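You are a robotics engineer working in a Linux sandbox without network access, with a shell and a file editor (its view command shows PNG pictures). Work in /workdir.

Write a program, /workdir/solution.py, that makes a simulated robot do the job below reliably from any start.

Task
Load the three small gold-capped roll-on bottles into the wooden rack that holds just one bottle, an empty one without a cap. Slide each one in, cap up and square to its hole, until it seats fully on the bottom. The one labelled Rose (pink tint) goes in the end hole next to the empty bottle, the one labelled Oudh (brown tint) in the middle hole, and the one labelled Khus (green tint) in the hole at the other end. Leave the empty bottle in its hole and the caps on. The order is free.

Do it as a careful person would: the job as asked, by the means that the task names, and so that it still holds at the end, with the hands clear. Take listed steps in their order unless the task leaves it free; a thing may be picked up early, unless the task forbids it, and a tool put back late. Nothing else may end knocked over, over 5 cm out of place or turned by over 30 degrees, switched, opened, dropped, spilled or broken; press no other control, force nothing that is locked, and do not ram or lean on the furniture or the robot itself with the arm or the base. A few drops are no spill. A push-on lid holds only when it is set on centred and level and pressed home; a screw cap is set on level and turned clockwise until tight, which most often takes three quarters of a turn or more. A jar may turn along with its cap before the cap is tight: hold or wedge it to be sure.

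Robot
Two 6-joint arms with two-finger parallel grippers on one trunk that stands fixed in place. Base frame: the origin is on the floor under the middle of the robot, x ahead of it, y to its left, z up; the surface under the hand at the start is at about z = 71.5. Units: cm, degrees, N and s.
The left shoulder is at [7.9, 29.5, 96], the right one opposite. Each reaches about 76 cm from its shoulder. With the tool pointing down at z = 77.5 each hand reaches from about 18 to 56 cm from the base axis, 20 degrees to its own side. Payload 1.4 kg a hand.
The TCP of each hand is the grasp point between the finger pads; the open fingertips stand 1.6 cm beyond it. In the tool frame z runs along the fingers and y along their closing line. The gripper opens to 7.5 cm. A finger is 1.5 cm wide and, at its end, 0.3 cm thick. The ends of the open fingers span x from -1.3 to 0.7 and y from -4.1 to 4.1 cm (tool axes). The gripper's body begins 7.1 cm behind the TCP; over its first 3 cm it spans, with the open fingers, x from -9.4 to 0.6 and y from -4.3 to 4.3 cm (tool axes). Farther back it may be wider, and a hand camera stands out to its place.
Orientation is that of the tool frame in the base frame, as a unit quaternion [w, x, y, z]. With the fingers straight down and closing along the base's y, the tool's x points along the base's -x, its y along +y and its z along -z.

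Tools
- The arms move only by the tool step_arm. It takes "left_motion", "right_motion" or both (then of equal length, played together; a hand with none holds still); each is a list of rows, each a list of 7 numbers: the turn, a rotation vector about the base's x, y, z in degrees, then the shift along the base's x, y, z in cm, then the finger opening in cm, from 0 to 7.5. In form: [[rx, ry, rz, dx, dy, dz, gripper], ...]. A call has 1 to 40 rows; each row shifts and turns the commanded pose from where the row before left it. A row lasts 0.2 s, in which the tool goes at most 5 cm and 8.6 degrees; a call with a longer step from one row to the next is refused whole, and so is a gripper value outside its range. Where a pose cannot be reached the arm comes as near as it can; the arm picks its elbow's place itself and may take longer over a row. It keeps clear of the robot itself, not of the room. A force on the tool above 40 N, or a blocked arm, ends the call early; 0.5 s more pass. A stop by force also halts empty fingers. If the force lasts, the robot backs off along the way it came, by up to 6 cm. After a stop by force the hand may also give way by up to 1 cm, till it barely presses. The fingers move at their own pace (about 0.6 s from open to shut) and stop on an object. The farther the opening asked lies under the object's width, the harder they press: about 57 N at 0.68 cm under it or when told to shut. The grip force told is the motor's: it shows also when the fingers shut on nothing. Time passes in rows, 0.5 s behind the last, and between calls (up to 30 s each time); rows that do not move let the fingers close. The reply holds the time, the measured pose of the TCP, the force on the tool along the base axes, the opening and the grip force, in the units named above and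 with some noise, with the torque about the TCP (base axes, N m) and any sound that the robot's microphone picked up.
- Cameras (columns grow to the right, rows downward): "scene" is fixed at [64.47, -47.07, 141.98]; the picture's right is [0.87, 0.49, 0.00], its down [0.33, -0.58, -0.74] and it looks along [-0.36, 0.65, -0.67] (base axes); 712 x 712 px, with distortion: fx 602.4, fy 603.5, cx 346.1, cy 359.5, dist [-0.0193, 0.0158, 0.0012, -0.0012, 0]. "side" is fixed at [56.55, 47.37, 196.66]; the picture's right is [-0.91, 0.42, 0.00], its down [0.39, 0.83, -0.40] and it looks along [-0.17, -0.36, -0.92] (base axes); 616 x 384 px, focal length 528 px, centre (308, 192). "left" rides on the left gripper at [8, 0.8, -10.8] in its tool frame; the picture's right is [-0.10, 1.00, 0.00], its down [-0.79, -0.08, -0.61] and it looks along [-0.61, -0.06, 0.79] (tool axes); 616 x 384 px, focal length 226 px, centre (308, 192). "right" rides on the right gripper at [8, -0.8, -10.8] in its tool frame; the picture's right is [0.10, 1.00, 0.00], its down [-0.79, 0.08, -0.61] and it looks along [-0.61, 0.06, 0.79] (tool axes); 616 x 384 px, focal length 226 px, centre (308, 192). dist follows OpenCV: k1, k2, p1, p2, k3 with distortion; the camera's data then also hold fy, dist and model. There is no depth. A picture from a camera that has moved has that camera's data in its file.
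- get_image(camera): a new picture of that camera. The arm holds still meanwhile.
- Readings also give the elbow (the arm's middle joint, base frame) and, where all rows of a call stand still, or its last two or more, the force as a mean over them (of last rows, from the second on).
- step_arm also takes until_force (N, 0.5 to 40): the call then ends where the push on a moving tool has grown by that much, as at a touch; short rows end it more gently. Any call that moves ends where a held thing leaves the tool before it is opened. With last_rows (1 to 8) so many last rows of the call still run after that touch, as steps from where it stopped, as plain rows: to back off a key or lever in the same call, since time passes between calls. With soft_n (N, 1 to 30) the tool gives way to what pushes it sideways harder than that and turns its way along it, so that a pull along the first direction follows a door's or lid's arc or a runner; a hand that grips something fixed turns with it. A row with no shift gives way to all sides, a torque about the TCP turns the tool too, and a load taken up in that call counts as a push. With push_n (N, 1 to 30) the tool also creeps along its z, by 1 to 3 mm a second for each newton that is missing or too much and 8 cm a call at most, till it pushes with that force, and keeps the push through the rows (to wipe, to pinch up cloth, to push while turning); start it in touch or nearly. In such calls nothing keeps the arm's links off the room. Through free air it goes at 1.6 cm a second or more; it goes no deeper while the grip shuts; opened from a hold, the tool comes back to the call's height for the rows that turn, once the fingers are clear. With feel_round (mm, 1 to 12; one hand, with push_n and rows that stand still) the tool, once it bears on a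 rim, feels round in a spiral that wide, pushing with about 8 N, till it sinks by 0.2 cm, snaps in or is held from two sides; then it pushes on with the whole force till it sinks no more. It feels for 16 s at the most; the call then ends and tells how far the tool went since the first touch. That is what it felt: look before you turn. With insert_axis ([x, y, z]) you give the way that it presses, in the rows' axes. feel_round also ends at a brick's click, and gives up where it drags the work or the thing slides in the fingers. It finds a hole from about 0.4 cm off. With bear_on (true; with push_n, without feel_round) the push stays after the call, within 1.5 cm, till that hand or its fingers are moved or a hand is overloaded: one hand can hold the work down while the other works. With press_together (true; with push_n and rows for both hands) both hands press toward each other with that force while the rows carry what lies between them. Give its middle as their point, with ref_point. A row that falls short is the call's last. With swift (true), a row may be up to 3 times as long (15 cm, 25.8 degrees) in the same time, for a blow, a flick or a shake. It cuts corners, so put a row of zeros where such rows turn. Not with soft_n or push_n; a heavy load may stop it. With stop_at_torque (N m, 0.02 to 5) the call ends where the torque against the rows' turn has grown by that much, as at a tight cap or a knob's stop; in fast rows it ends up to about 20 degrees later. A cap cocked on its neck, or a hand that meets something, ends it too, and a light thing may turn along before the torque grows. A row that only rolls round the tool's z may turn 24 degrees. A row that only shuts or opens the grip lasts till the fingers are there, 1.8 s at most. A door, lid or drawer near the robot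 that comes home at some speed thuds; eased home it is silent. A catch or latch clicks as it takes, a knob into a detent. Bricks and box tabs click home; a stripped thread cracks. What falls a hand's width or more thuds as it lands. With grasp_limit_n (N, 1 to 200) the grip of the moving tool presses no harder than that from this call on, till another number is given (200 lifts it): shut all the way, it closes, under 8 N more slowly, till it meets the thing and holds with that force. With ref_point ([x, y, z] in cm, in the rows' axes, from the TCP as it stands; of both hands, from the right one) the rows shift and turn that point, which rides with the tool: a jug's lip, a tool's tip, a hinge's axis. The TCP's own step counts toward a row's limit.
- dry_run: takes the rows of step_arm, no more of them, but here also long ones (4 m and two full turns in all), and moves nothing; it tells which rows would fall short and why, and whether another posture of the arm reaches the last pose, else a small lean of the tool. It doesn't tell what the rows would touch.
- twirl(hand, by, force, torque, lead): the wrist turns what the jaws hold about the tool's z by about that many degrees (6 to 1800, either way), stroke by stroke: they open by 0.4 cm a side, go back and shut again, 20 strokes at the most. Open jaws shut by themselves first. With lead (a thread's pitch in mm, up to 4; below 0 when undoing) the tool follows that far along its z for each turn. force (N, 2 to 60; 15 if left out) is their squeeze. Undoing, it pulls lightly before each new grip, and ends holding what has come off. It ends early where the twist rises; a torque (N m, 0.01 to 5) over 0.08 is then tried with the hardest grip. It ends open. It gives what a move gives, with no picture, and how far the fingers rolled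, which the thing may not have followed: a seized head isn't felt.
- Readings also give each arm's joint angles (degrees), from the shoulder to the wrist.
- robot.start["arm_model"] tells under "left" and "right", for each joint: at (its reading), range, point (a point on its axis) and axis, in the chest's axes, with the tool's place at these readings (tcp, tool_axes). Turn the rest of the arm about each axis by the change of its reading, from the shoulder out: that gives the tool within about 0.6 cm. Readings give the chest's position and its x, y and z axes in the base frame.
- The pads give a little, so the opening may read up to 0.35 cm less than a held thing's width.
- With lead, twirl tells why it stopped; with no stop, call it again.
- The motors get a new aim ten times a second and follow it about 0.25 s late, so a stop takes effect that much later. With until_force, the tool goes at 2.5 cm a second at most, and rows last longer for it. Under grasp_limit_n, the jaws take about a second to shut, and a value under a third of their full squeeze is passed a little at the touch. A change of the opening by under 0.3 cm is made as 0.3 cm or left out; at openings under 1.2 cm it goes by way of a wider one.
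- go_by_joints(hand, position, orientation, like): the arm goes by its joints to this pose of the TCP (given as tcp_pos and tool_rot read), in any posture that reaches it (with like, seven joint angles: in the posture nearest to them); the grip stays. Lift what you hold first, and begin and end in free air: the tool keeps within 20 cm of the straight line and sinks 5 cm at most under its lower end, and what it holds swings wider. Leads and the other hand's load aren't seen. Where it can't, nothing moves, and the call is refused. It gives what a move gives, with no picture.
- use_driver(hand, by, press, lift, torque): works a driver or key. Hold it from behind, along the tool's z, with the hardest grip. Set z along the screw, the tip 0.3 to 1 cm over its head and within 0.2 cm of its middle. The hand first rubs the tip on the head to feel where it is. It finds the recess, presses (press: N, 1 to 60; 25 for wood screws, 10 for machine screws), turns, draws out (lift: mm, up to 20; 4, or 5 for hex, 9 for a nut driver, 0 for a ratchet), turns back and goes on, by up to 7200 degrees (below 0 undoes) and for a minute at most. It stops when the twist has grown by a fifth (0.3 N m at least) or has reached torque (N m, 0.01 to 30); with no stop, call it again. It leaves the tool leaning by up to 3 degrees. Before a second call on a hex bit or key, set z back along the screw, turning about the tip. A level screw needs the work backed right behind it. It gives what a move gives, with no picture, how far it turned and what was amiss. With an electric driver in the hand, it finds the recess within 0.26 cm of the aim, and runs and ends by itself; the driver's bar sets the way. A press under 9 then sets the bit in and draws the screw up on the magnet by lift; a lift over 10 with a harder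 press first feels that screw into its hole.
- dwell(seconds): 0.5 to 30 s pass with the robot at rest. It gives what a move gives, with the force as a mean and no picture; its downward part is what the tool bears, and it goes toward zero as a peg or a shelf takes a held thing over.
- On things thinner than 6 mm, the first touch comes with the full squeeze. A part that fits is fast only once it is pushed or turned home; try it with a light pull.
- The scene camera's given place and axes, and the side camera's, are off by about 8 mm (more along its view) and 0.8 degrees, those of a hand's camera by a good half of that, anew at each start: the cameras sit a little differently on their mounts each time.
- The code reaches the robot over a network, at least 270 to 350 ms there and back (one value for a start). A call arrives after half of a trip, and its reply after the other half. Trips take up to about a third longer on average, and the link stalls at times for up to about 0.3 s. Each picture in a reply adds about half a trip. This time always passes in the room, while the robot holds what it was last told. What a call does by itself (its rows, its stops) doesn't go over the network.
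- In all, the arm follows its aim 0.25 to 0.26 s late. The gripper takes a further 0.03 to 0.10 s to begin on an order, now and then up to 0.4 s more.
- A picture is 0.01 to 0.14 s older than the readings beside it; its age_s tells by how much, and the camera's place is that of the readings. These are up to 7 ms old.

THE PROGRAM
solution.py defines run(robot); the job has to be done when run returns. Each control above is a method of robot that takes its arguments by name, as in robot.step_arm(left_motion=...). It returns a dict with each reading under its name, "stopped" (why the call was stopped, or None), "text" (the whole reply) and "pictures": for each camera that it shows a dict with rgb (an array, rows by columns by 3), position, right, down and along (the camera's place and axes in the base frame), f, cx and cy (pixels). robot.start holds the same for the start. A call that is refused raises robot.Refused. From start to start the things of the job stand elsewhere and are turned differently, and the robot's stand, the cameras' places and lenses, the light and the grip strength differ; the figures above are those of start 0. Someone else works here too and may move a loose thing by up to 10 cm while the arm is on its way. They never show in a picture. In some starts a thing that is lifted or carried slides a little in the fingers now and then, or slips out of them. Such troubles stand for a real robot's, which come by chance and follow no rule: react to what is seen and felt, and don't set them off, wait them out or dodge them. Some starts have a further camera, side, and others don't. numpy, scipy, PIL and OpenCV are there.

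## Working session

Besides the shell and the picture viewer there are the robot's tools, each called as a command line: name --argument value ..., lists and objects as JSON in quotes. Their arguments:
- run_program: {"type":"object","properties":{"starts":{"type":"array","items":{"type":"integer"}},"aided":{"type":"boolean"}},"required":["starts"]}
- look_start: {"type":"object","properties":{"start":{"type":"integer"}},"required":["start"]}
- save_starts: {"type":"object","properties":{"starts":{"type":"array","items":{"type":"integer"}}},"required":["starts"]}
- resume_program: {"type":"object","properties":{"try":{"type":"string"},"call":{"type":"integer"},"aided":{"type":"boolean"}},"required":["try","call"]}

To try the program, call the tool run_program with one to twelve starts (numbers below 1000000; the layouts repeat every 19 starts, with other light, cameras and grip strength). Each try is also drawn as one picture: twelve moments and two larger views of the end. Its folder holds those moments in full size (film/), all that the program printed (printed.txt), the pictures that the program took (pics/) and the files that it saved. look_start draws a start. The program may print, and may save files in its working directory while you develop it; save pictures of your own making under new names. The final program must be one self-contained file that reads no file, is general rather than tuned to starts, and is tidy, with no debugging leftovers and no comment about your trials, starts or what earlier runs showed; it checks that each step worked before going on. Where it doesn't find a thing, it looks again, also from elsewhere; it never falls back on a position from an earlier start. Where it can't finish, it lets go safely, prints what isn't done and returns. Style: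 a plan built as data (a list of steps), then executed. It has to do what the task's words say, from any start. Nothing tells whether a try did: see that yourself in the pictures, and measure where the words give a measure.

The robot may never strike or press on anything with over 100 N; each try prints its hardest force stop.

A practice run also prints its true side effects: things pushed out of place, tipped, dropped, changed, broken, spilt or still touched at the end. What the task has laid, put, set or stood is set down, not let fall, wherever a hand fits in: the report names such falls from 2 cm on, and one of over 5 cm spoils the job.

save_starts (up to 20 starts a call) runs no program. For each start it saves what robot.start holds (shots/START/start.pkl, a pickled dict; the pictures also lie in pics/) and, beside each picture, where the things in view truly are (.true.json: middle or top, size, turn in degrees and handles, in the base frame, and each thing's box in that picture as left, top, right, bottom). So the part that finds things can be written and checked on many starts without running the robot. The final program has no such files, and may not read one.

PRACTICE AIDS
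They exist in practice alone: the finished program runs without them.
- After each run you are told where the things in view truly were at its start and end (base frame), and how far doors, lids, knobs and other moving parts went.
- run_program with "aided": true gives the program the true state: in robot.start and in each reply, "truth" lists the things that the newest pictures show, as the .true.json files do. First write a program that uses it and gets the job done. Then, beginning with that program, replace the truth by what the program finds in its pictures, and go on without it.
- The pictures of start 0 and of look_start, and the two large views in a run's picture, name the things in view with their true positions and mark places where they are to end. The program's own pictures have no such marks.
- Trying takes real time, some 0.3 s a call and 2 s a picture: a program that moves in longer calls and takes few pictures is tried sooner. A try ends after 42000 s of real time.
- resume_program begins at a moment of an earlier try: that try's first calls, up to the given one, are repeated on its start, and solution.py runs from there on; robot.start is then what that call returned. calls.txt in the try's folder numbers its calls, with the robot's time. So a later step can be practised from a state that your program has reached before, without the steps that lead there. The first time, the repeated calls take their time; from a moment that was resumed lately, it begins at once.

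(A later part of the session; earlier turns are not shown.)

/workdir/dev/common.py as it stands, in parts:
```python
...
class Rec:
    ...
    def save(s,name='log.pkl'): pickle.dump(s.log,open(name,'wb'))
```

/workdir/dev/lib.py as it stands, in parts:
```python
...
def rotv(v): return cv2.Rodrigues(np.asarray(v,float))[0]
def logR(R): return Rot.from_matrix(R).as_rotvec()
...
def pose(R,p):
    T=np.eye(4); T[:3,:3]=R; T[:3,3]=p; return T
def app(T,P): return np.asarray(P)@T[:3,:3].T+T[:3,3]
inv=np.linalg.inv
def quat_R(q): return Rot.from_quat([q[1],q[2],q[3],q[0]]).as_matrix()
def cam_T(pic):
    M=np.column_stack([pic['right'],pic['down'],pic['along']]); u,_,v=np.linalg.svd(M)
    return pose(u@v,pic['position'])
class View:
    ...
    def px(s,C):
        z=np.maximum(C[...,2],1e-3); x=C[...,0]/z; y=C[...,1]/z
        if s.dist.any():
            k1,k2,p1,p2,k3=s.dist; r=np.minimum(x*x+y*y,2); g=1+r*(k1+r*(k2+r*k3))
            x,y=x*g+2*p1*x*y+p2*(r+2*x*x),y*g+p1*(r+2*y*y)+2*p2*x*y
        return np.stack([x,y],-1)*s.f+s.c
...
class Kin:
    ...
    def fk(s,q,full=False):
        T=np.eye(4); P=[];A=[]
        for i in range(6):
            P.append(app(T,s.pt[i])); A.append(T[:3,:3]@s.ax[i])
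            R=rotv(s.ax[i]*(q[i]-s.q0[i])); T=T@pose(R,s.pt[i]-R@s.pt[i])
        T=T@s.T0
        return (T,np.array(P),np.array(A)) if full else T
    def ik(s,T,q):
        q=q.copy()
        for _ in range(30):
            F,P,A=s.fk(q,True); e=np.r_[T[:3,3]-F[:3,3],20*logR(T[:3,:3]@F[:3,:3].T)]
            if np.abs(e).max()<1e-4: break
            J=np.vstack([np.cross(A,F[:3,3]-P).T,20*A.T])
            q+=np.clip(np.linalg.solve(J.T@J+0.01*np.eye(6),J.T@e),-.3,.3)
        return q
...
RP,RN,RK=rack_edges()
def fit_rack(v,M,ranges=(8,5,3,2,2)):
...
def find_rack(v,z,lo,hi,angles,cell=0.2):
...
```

View /workdir/dev/z.png

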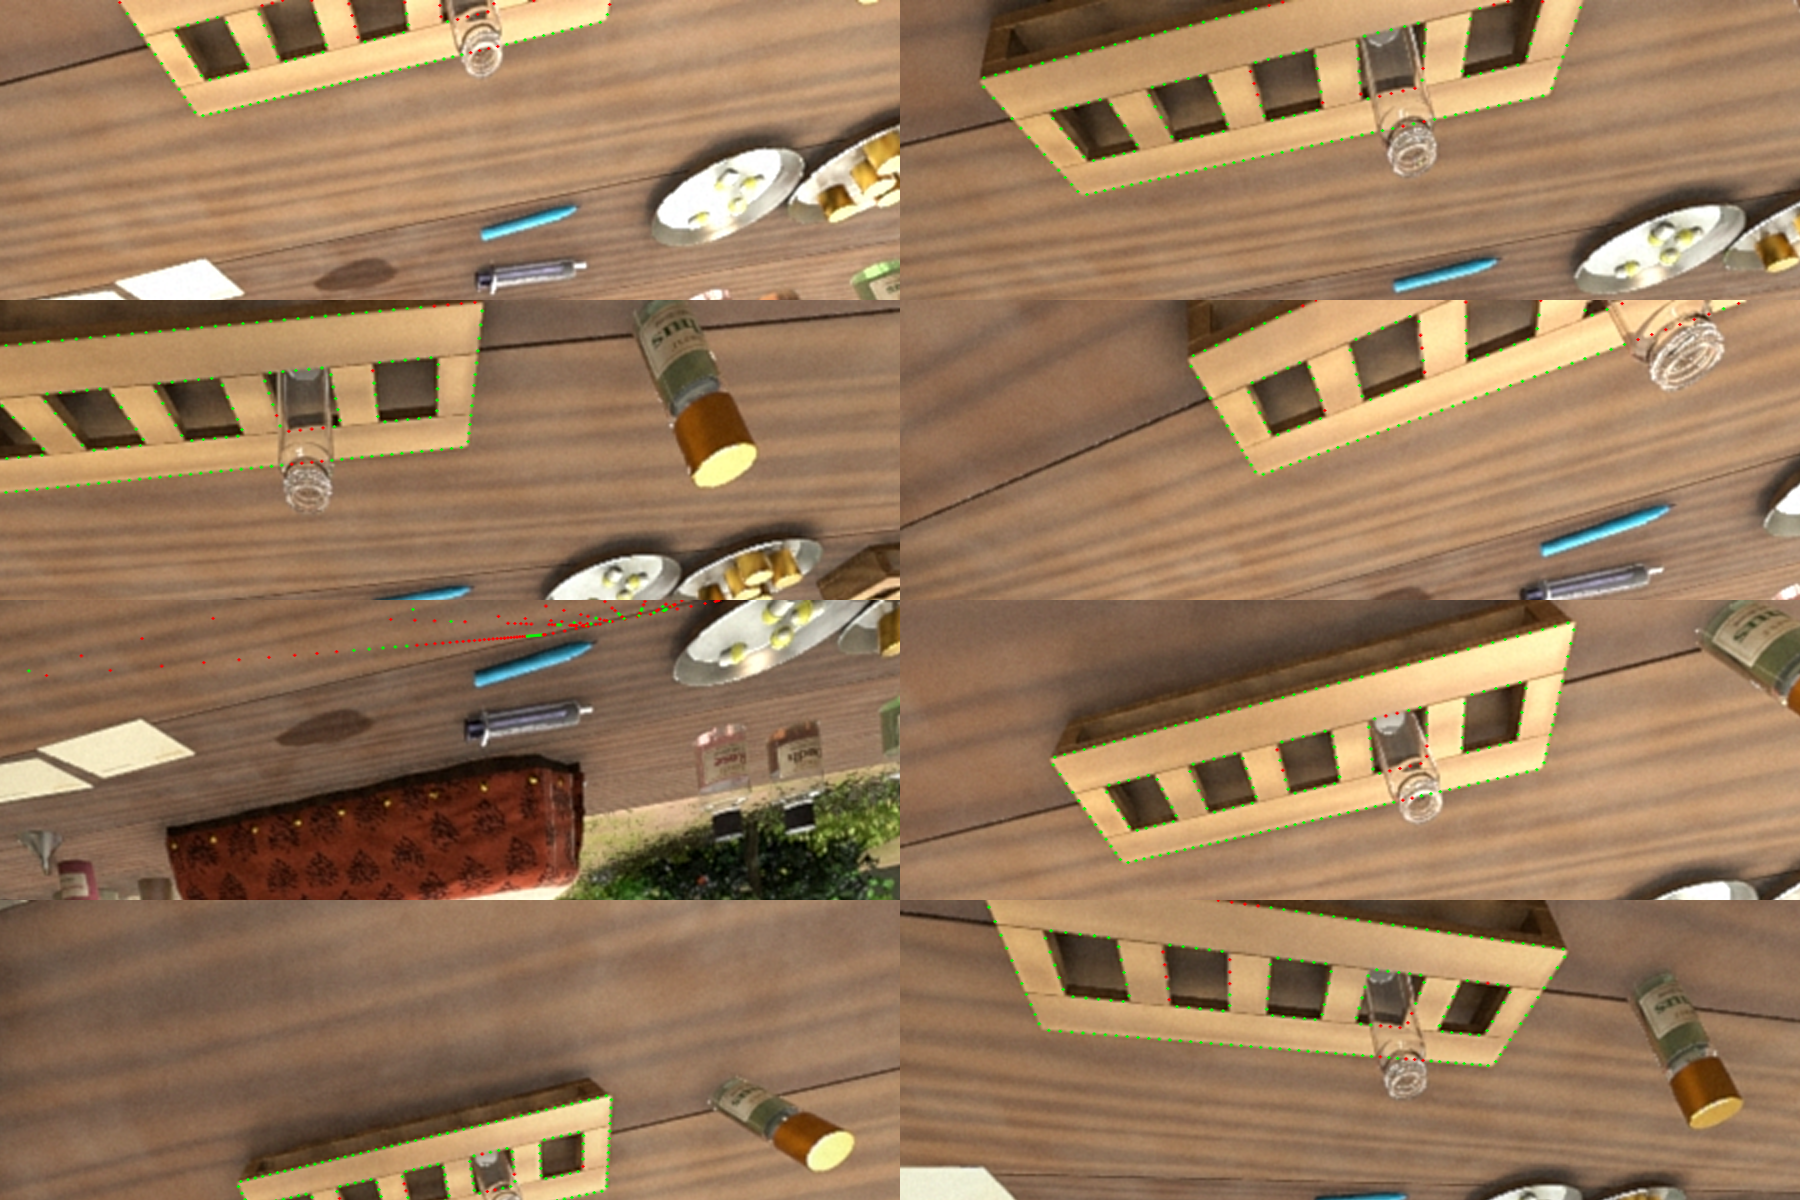

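```bash
cd /workdir; cat > dev/a2.py <<'E'
import sys; sys.path.insert(0,'dev')
from lib import *
np.set_printoptions(precision=2,suppress=True,linewidth=200)
L=pickle.load(open(sys.argv[1],'rb'))
st=L[0][2]; K=Kin(st['arm_model']['left'])
E=inv(K.T0)@cam_T(st['pictures']['left'])
Tr=pose(rotv([0,0,np.pi/4]),[36.1,-3.5,74.6])
obs=[]
for n,k,r in L:
    if n=='step_arm': last=r
    if n=='get_image' and k['camera']=='left':
        v=View(r['pictures'][k['camera']])
        b=find_rack(v,74.6,(32,-8),(40,1),np.radians(np.arange(35,56,2.5)))
        if b[0]<.4: continue
        M=inv(v.T)@pose(rotv([0,0,b[3]]),[b[1],b[2],74.6])
        M,rr=fit_rack(v,M,(10,8,6,4,3,2,2))
        Tm=pose(quat_R(last['left_tool_rot']),last['left_tcp_pos'])
        qr=np.radians(np.array(last['left_joint angles'])[[0,1,3,4,5,6]])
        print('E',(inv(Tm)@v.T)[:3,3],'fk-read',K.fk(qr)[:3,3]-Tm[:3,3],'ik(cam)-q',np.degrees(K.ik(v.T@inv(E),K.q0)-qr),'res by kind',[np.round(np.nanmedian(rr[RK==i]),2) for i in range(4)])
        obs.append((K.ik(v.T@inv(E),K.q0),M))
def res(x,w=1):
    out=[]
    for q,M in obs:
        C=K.fk(q+x[:6])@pose(rotv(x[6:9]),[0,0,0])@pose(np.eye(3),x[9:12])@E
        D=inv(pose(rotv([0,0,x[15]]),[0,0,0])@Tr)@pose(np.eye(3),-x[12:15])@C@M
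        out.append(np.r_[np.degrees(logR(D[:3,:3]))/.2,D[:3,3]/.07])
    if not w: return np.array(out)*[.2,.2,.2,.07,.07,.07]
    return np.r_[np.ravel(out),np.degrees(x[:6])/3,np.degrees(x[6:9])/.4,x[9:12]/.3,x[12:15]/.05,x[15]/.002]
r=least_squares(res,np.zeros(16)); x=r.x
print(np.degrees(x[:6]),np.degrees(x[6:9]),x[9:]); print(res(x,0))
from PIL import Image
W=Image.new('RGB',(1800,1000))
for i,s in enumerate([0,1,2,7,12,17]):
    c='left' if i<3 else 'right'
    W.paste(Image.open(f'shots/{s}/pics/000_{c}.png').crop((208,140,408,306)).resize((600,498),Image.BICUBIC),((i%3)*600,(i//3)*500))
W.save('dev/z.png')
E
python3 dev/a2.py runs/002_start0/log.pkl
```

```text
E [  7.95   0.83 -10.71] fk-read [ 0.    0.01 -0.02] ik(cam)-q [ 0.04 -0.03  0.14 -0.22  0.13 -0.05] res by kind [np.float64(-0.04), np.float64(-0.09), np.float64(-0.23), np.float64(-0.37)]
E [  8.     0.81 -10.77] fk-read [ 0.   -0.01  0.  ] ik(cam)-q [ 0.01 -0.07  0.22 -0.11  0.05 -0.01] res by kind [np.float64(-0.06), np.float64(-0.03), np.float64(-0.24), np.float64(-0.26)]
E [  7.95   0.86 -10.74] fk-read [-0.02  0.04 -0.06] ik(cam)-q [-0.02 -0.05  0.06 -0.14  0.1  -0.07] res by kind [np.float64(-0.01), np.float64(-0.02), np.float64(-0.25), np.float64(-0.27)]
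E [  7.99   0.87 -10.76] fk-read [ 0.02  0.01 -0.01] ik(cam)-q [ 0.   -0.09  0.26 -0.2   0.04 -0.12] res by kind [np.float64(-0.05), np.float64(-0.05), np.float64(-0.25), np.float64(-0.25)]
E [  7.95   0.84 -10.71] fk-read [ 0.01  0.01 -0.05] ik(cam)-q [-0.01  0.08  0.02 -0.17  0.09 -0.07] res by kind [np.float64(-0.06), np.float64(0.04), np.float64(-0.25), np.float64(-0.28)]
E [  7.98   0.85 -10.76] fk-read [0.02 0.   0.04] ik(cam)-q [-0.03  0.09  0.09 -0.14  0.04 -0.03] res by kind [np.float64(-0.05), np.float64(0.0), np.float64(-0.17), np.float64(-0.22)]
E [  7.93   0.87 -10.75] fk-read [0.05 0.01 0.01] ik(cam)-q [-0.   -0.05  0.15 -0.12  0.02 -0.07] res by kind [np.float64(-0.04), np.float64(-0.04), np.float64(-0.27), np.float64(-0.37)]
E [  7.93   0.84 -10.83] fk-read [-0.   -0.05 -0.  ] ik(cam)-q [-0.06 -0.1   0.    0.07  0.08 -0.08] res by kind [np.float64(-0.03), np.float64(-0.06), np.float64(-0.36), np.float64(-0.36)]
E [  8.     0.85 -10.71] fk-read [-0.01  0.   -0.02] ik(cam)-q [-0.03  0.    0.15 -0.13  0.06  0.02] res by kind [np.float64(-0.03), np.float64(-0.03), np.float64(-0.25), np.float64(-0.35)]
E [  7.96   0.84 -10.74] fk-read [-0.02 -0.03  0.02] ik(cam)-q [-0.11  0.05  0.09 -0.14  0.07 -0.02] res by kind [np.float64(-0.05), np.float64(-0.05), np.float64(-0.23), np.float64(-0.35)]
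E [  8.03   0.75 -10.84] fk-read [ 0.   -0.02 -0.04] ik(cam)-q [ 0.08 -0.13  0.13  0.32  0.15  0.06] res by kind [np.float64(-0.06), np.float64(-0.05), np.float64(-0.51), np.float64(-0.36)]
E [  7.96   0.85 -10.77] fk-read [-0.02 -0.02  0.04] ik(cam)-q [-0.08 -0.01  0.19 -0.19  0.04 -0.08] res by kind [np.float64(-0.05), np.float64(-0.02), np.float64(-0.26), np.float64(-0.28)]
E [  7.95   0.84 -10.75] fk-read [-0.02 -0.05  0.01] ik(cam)-q [-0.09  0.01  0.13 -0.11  0.04 -0.04] res by kind [np.float64(-0.06), np.float64(-0.01), np.float64(-0.27), np.float64(-0.26)]
[ 1.15 -0.34  0.72 -2.46  1.6  -2.47] [-0.55  0.1   0.08] [-0.43 -0.28  0.13  0.06  0.03 -0.01 -0.  ]
[[-0.   -0.15 -0.18 -0.13 -0.02 -0.03]
 [ 0.15  0.05 -0.25 -0.13  0.04 -0.01]
 [ 0.15  0.01  0.04  0.08 -0.13 -0.01]
 [ 0.16 -0.15 -0.03 -0.04  0.17  0.06]
 [-0.09  0.18  0.07  0.09  0.03 -0.02]
 [-0.12  0.21  0.15  0.02 -0.02 -0.01]
 [ 0.11 -0.06  0.04  0.11 -0.07  0.04]
 [-0.16 -0.29  0.02  0.12 -0.04  0.07]
 [ 0.22 -0.02 -0.12 -0.05 -0.11  0.04]
 [-0.1   0.28 -0.11  0.04  0.04 -0.04]
 [-0.42  0.03 -0.21 -0.04  0.05 -0.07]
 [ 0.07  0.11  0.03  0.14 -0.01 -0.02]
 [ 0.07  0.04 -0.19 -0.09  0.03 -0.02]]
```

View /workdir/dev/z.png

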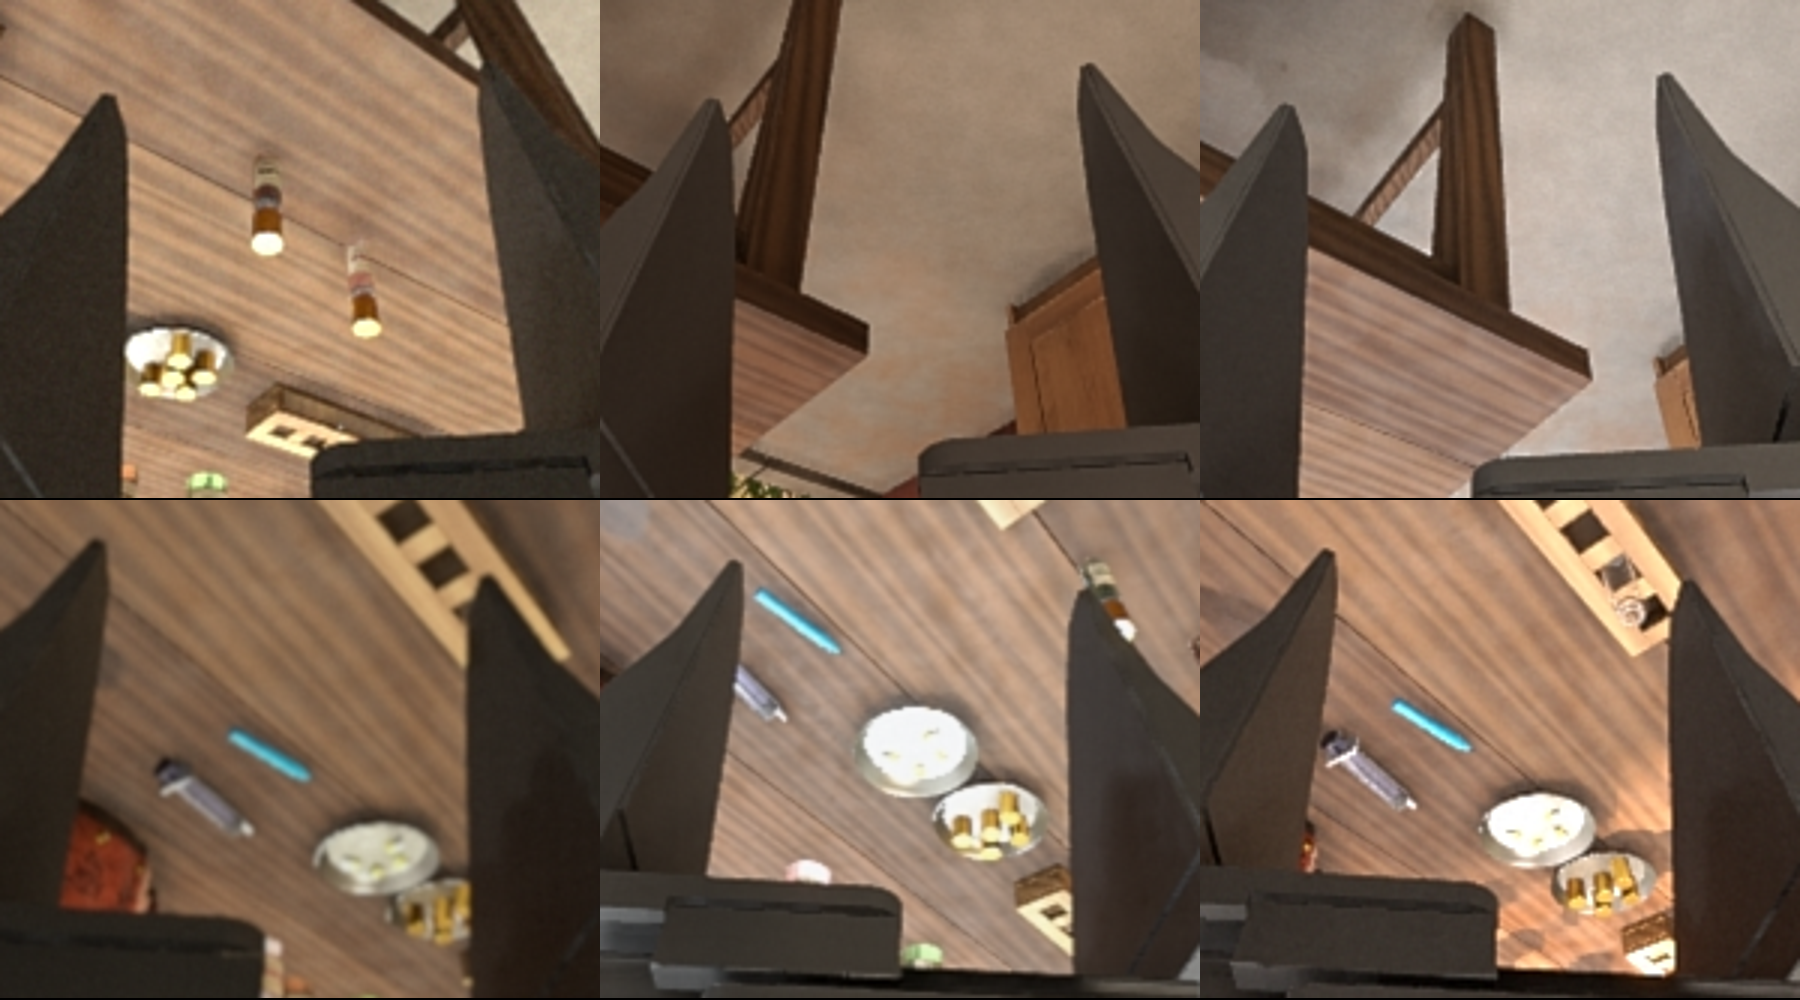

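```bash
cd /workdir; cat > dev/a3.py <<'E'
import sys; sys.path.insert(0,'dev')
from lib import *
np.set_printoptions(precision=2,suppress=True,linewidth=200)
S=[pickle.load(open(f'shots/{s}/start.pkl','rb')) for s in range(19)]
out=[]
for h in('left','right'):
    Es=[inv(Kin(s['arm_model'][h]).T0)@cam_T(s['pictures'][h]) for s in S]
    Es2=[inv(pose(quat_R(s[h+'_tool_rot']),s[h+'_tcp_pos']))@cam_T(s['pictures'][h]) for s in S]
    print(h,np.round(np.mean(Es,0),4).tolist(),np.std(Es,0)[:3,3]); print(np.round(np.mean(Es2,0),4).tolist(),np.std(Es2,0)[:3,3])
    E=np.mean(Es2,0)
    ims=[View(s['pictures'][h]) for s in S]
    def feat(v):
        g=cv2.resize(v.lum,None,fx=4,fy=4,interpolation=cv2.INTER_CUBIC); g=cv2.GaussianBlur(g,(0,0),3)
        return np.dstack([cv2.Sobel(g,-1,1,0),cv2.Sobel(g,-1,0,1)])
    F=[feat(v) for v in ims]; U=[cv2.resize(v.rgb,None,fx=4,fy=4,interpolation=cv2.INTER_CUBIC) for v in ims]
    row=[]
    for sgn in(-1,1):
        a=ims[0].px(app(inv(E),[0.6,sgn*3.9,1.6])); x0,y0=int(a[0]*4)-120,int(a[1]*4)-50
        ref=np.median([f[y0:y0+240,x0:x0+240] for f in F],0).astype(np.float32)
        for it in range(4):
            sh=[]
            for f in F:
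                m=cv2.matchTemplate(f[y0-40:y0+280,x0-40:x0+280],ref,cv2.TM_CCORR); j=np.unravel_index(m.argmax(),m.shape); sh.append((j[1]-40,j[0]-40))
            sh=np.array(sh); sh-=np.round(sh.mean(0)).astype(int)
            ref=np.median([f[y0+b:y0+b+240,x0+a_:x0+a_+240] for f,(a_,b) in zip(F,sh)],0).astype(np.float32)
        print(sgn,a,sh.T/4,sh.std(0)/4)
        mean=np.mean([u[y0+b:y0+b+240,x0+a_:x0+a_+240] for u,(a_,b) in zip(U,sh)],0)
        # outline rows
        g=mean.mean(2); gx=np.gradient(cv2.GaussianBlur(g,(0,0),1),axis=1)
        gy=np.gradient(cv2.GaussianBlur(g,(0,0),1),axis=0)
        Ei=E
        def back(u,v,axis,val):
            d=Ei[:3,:3]@np.array([((x0+u+.5)/4-.5-ims[0].c[0])/225.8,((y0+v+.5)/4-.5-ims[0].c[1])/225.8,1]); return Ei[:3,3]+d*(val-Ei[axis,3])/d[axis]
        top=np.unravel_index(gy[20:80,100:140].argmin(),(60,40)); print(' top',back(top[1]+100,top[0]+20,2,1.6))
        for v in range(top[0]+20+8,235,20):
            l=gx[v].argmin(); r=gx[v].argmax(); inner,outer=(r,l) if sgn<0 else (l,r)
            print('  inner',back(inner,v,1,sgn*3.75),'outer',back(outer,v,0,0.6))
        im=cv2.resize(mean.clip(0,255).astype(np.uint8),None,fx=2,fy=2); row.append(im)
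    out+=row
cv2.imwrite('dev/z.png',np.hstack(out)[...,::-1])
E
python3 dev/a3.py
```

```text
left [[-0.097, -0.787, -0.6093, 7.9601], [0.9953, -0.0766, -0.0594, 0.7784], [0.0001, -0.6122, 0.7907, -10.7366], [0.0, 0.0, 0.0, 1.0]] [0.05 0.06 0.04]
[[-0.0972, -0.787, -0.6092, 7.9528], [0.9953, -0.0769, -0.0595, 0.7747], [-0.0001, -0.6121, 0.7908, -10.7356], [0.0, 0.0, 0.0, 1.0]] [0.06 0.06 0.04]
-1 [246.22 169.64] [[-2.5  -0.75 -9.25  5.   -3.5  -3.75  6.25  5.5   6.   -8.75  1.5   3.75  5.25 -8.   -4.    1.   -0.75  0.25  6.  ]
 [ 1.    1.5   3.75 -2.5  -3.   -3.    4.5  -0.75 -3.75  2.75  4.25 -6.25  2.25 -7.5   7.5   3.5  -6.75  1.25  0.75]] [5.06 4.1 ]
 top [ 0.63 -3.96  1.6 ]
  inner [ 0.51 -3.75  1.52] outer [ 0.6  -4.08  1.42]
  inner [ 0.12 -3.75  1.52] outer [ 0.6  -4.17  0.87]
  inner [-0.28 -3.75  1.51] outer [ 0.6  -4.27  0.34]
  inner [-0.59 -3.75  1.37] outer [ 0.6  -4.36 -0.15]
  inner [-0.8  -3.75  1.1 ] outer [ 0.6  -4.45 -0.61]
  inner [-1.01 -3.75  0.83] outer [ 0.6  -4.53 -1.05]
  inner [-1.22 -3.75  0.57] outer [ 0.6  -4.7  -1.46]
  inner [-1.46 -3.75  0.35] outer [ 0.6  -2.65 -2.09]
  inner [-1.7  -3.75  0.13] outer [ 0.6  -2.58 -2.47]
1 [368.97 159.28] [[  9.    -0.25  -7.75   5.    -3.5    9.5   -0.5   -9.75   9.5  -10.5   -3.75   2.     4.25  -7.5   -0.75   1.    -4.5    8.75  -2.25]
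 [ -9.75   0.5    5.5   -3.5   -3.     9.75   4.5   -5.5   -2.    10.25   4.    -6.75  -0.25  -5.75   6.25   6.    -7.5    7.25  -8.  ]] [6.32 6.26]
 top [0.5  4.12 1.6 ]
  inner [0.58 3.75 1.27] outer [0.6  4.12 1.19]
  inner [0.25 3.75 1.24] outer [0.6  4.26 0.59]
  inner [-0.1   3.75  1.21] outer [0.6  4.33 0.04]
  inner [-0.42  3.75  1.11] outer [ 0.6   4.43 -0.48]
  inner [-0.61  3.75  0.83] outer [ 0.6   4.49 -0.96]
  inner [-0.88  3.75  0.67] outer [ 0.6   4.65 -1.42]
  inner [-1.06  3.75  0.39] outer [ 0.6   3.1  -1.65]
  inner [-1.29  3.75  0.18] outer [ 0.6   2.16 -1.94]
  inner [-1.47  3.75 -0.1 ] outer [ 0.6   2.39 -2.35]
right [[0.098, -0.7869, -0.6093, 8.0025], [0.9952, 0.0775, 0.0599, -0.7889], [0.0001, -0.6122, 0.7907, -10.7189], [0.0, 0.0, 0.0, 1.0]] [0.08 0.06 0.01]
[[0.0976, -0.787, -0.6092, 8.0047], [0.9952, 0.0771, 0.0597, -0.7874], [-0.0, -0.6121, 0.7907, -10.7185], [0.0, 0.0, 0.0, 1.0]] [0.08 0.06 0.02]
-1 [246.18 160.14] [[-2.75 -0.5  -2.25 -1.25  4.5  -2.25 -5.75 -5.5   6.25  4.    4.25  0.5   6.5  -1.    0.25 -1.75 -2.5   4.5  -4.75]
 [ 1.25  7.5   2.5  -5.    3.5   2.   -7.75 -7.75  8.25  3.25 -9.25  4.75  1.5  -3.5  -1.5   2.25  6.5  -3.5  -4.25]] [3.78 5.16]
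 top [ 0.65 -3.98  1.6 ]
  inner [ 0.61 -3.75  1.46] outer [ 0.6  -4.09  1.42]
  inner [ 0.23 -3.75  1.49] outer [ 0.6  -4.21  0.81]
  inner [-0.17 -3.75  1.53] outer [ 0.6  -4.31  0.25]
  inner [-0.45 -3.75  1.37] outer [ 0.6  -4.4  -0.28]
  inner [-0.69 -3.75  1.14] outer [ 0.6  -4.49 -0.78]
  inner [-0.92 -3.75  0.92] outer [ 0.6  -4.63 -1.25]
  inner [-1.11 -3.75  0.63] outer [ 0.6  -2.72 -1.43]
  inner [-1.34 -3.75  0.41] outer [ 0.6  -2.38 -1.8 ]
  inner [-1.57 -3.75  0.19] outer [ 0.6  -1.73 -2.12]
1 [368.76 170.49] [[ -3.5    4.    -1.5   -3.5    6.    -6.    -2.     2.25   4.25   3.25   2.75  -4.75   2.     2.    -5.     3.75   0.75   2.75  -8.25]
 [  1.25   7.     2.75  -3.75   2.25   2.75  -5.75  -5.5    5.25   3.25 -10.     5.    -1.    -3.    -2.     1.75   8.    -4.25  -2.25]] [4.01 4.68]
 top [0.61 3.76 1.6 ]
  inner [0.34 3.75 1.79] outer [0.6  4.03 1.43]
  inner [-0.06  3.75  1.79] outer [0.6  4.11 0.87]
  inner [-0.5   3.75  1.83] outer [0.6  4.2  0.35]
  inner [-0.75  3.75  1.6 ] outer [ 0.6   4.28 -0.14]
  inner [-1.    3.75  1.37] outer [ 0.6   4.36 -0.61]
  inner [-1.22  3.75  1.09] outer [ 0.6   4.47 -1.04]
  inner [-1.47  3.75  0.86] outer [ 0.6   4.63 -1.45]
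  inner [-1.67  3.75  0.59] outer [ 0.6   2.59 -2.08]
  inner [-1.88  3.75  0.32] outer [ 0.6   2.52 -2.46]
```

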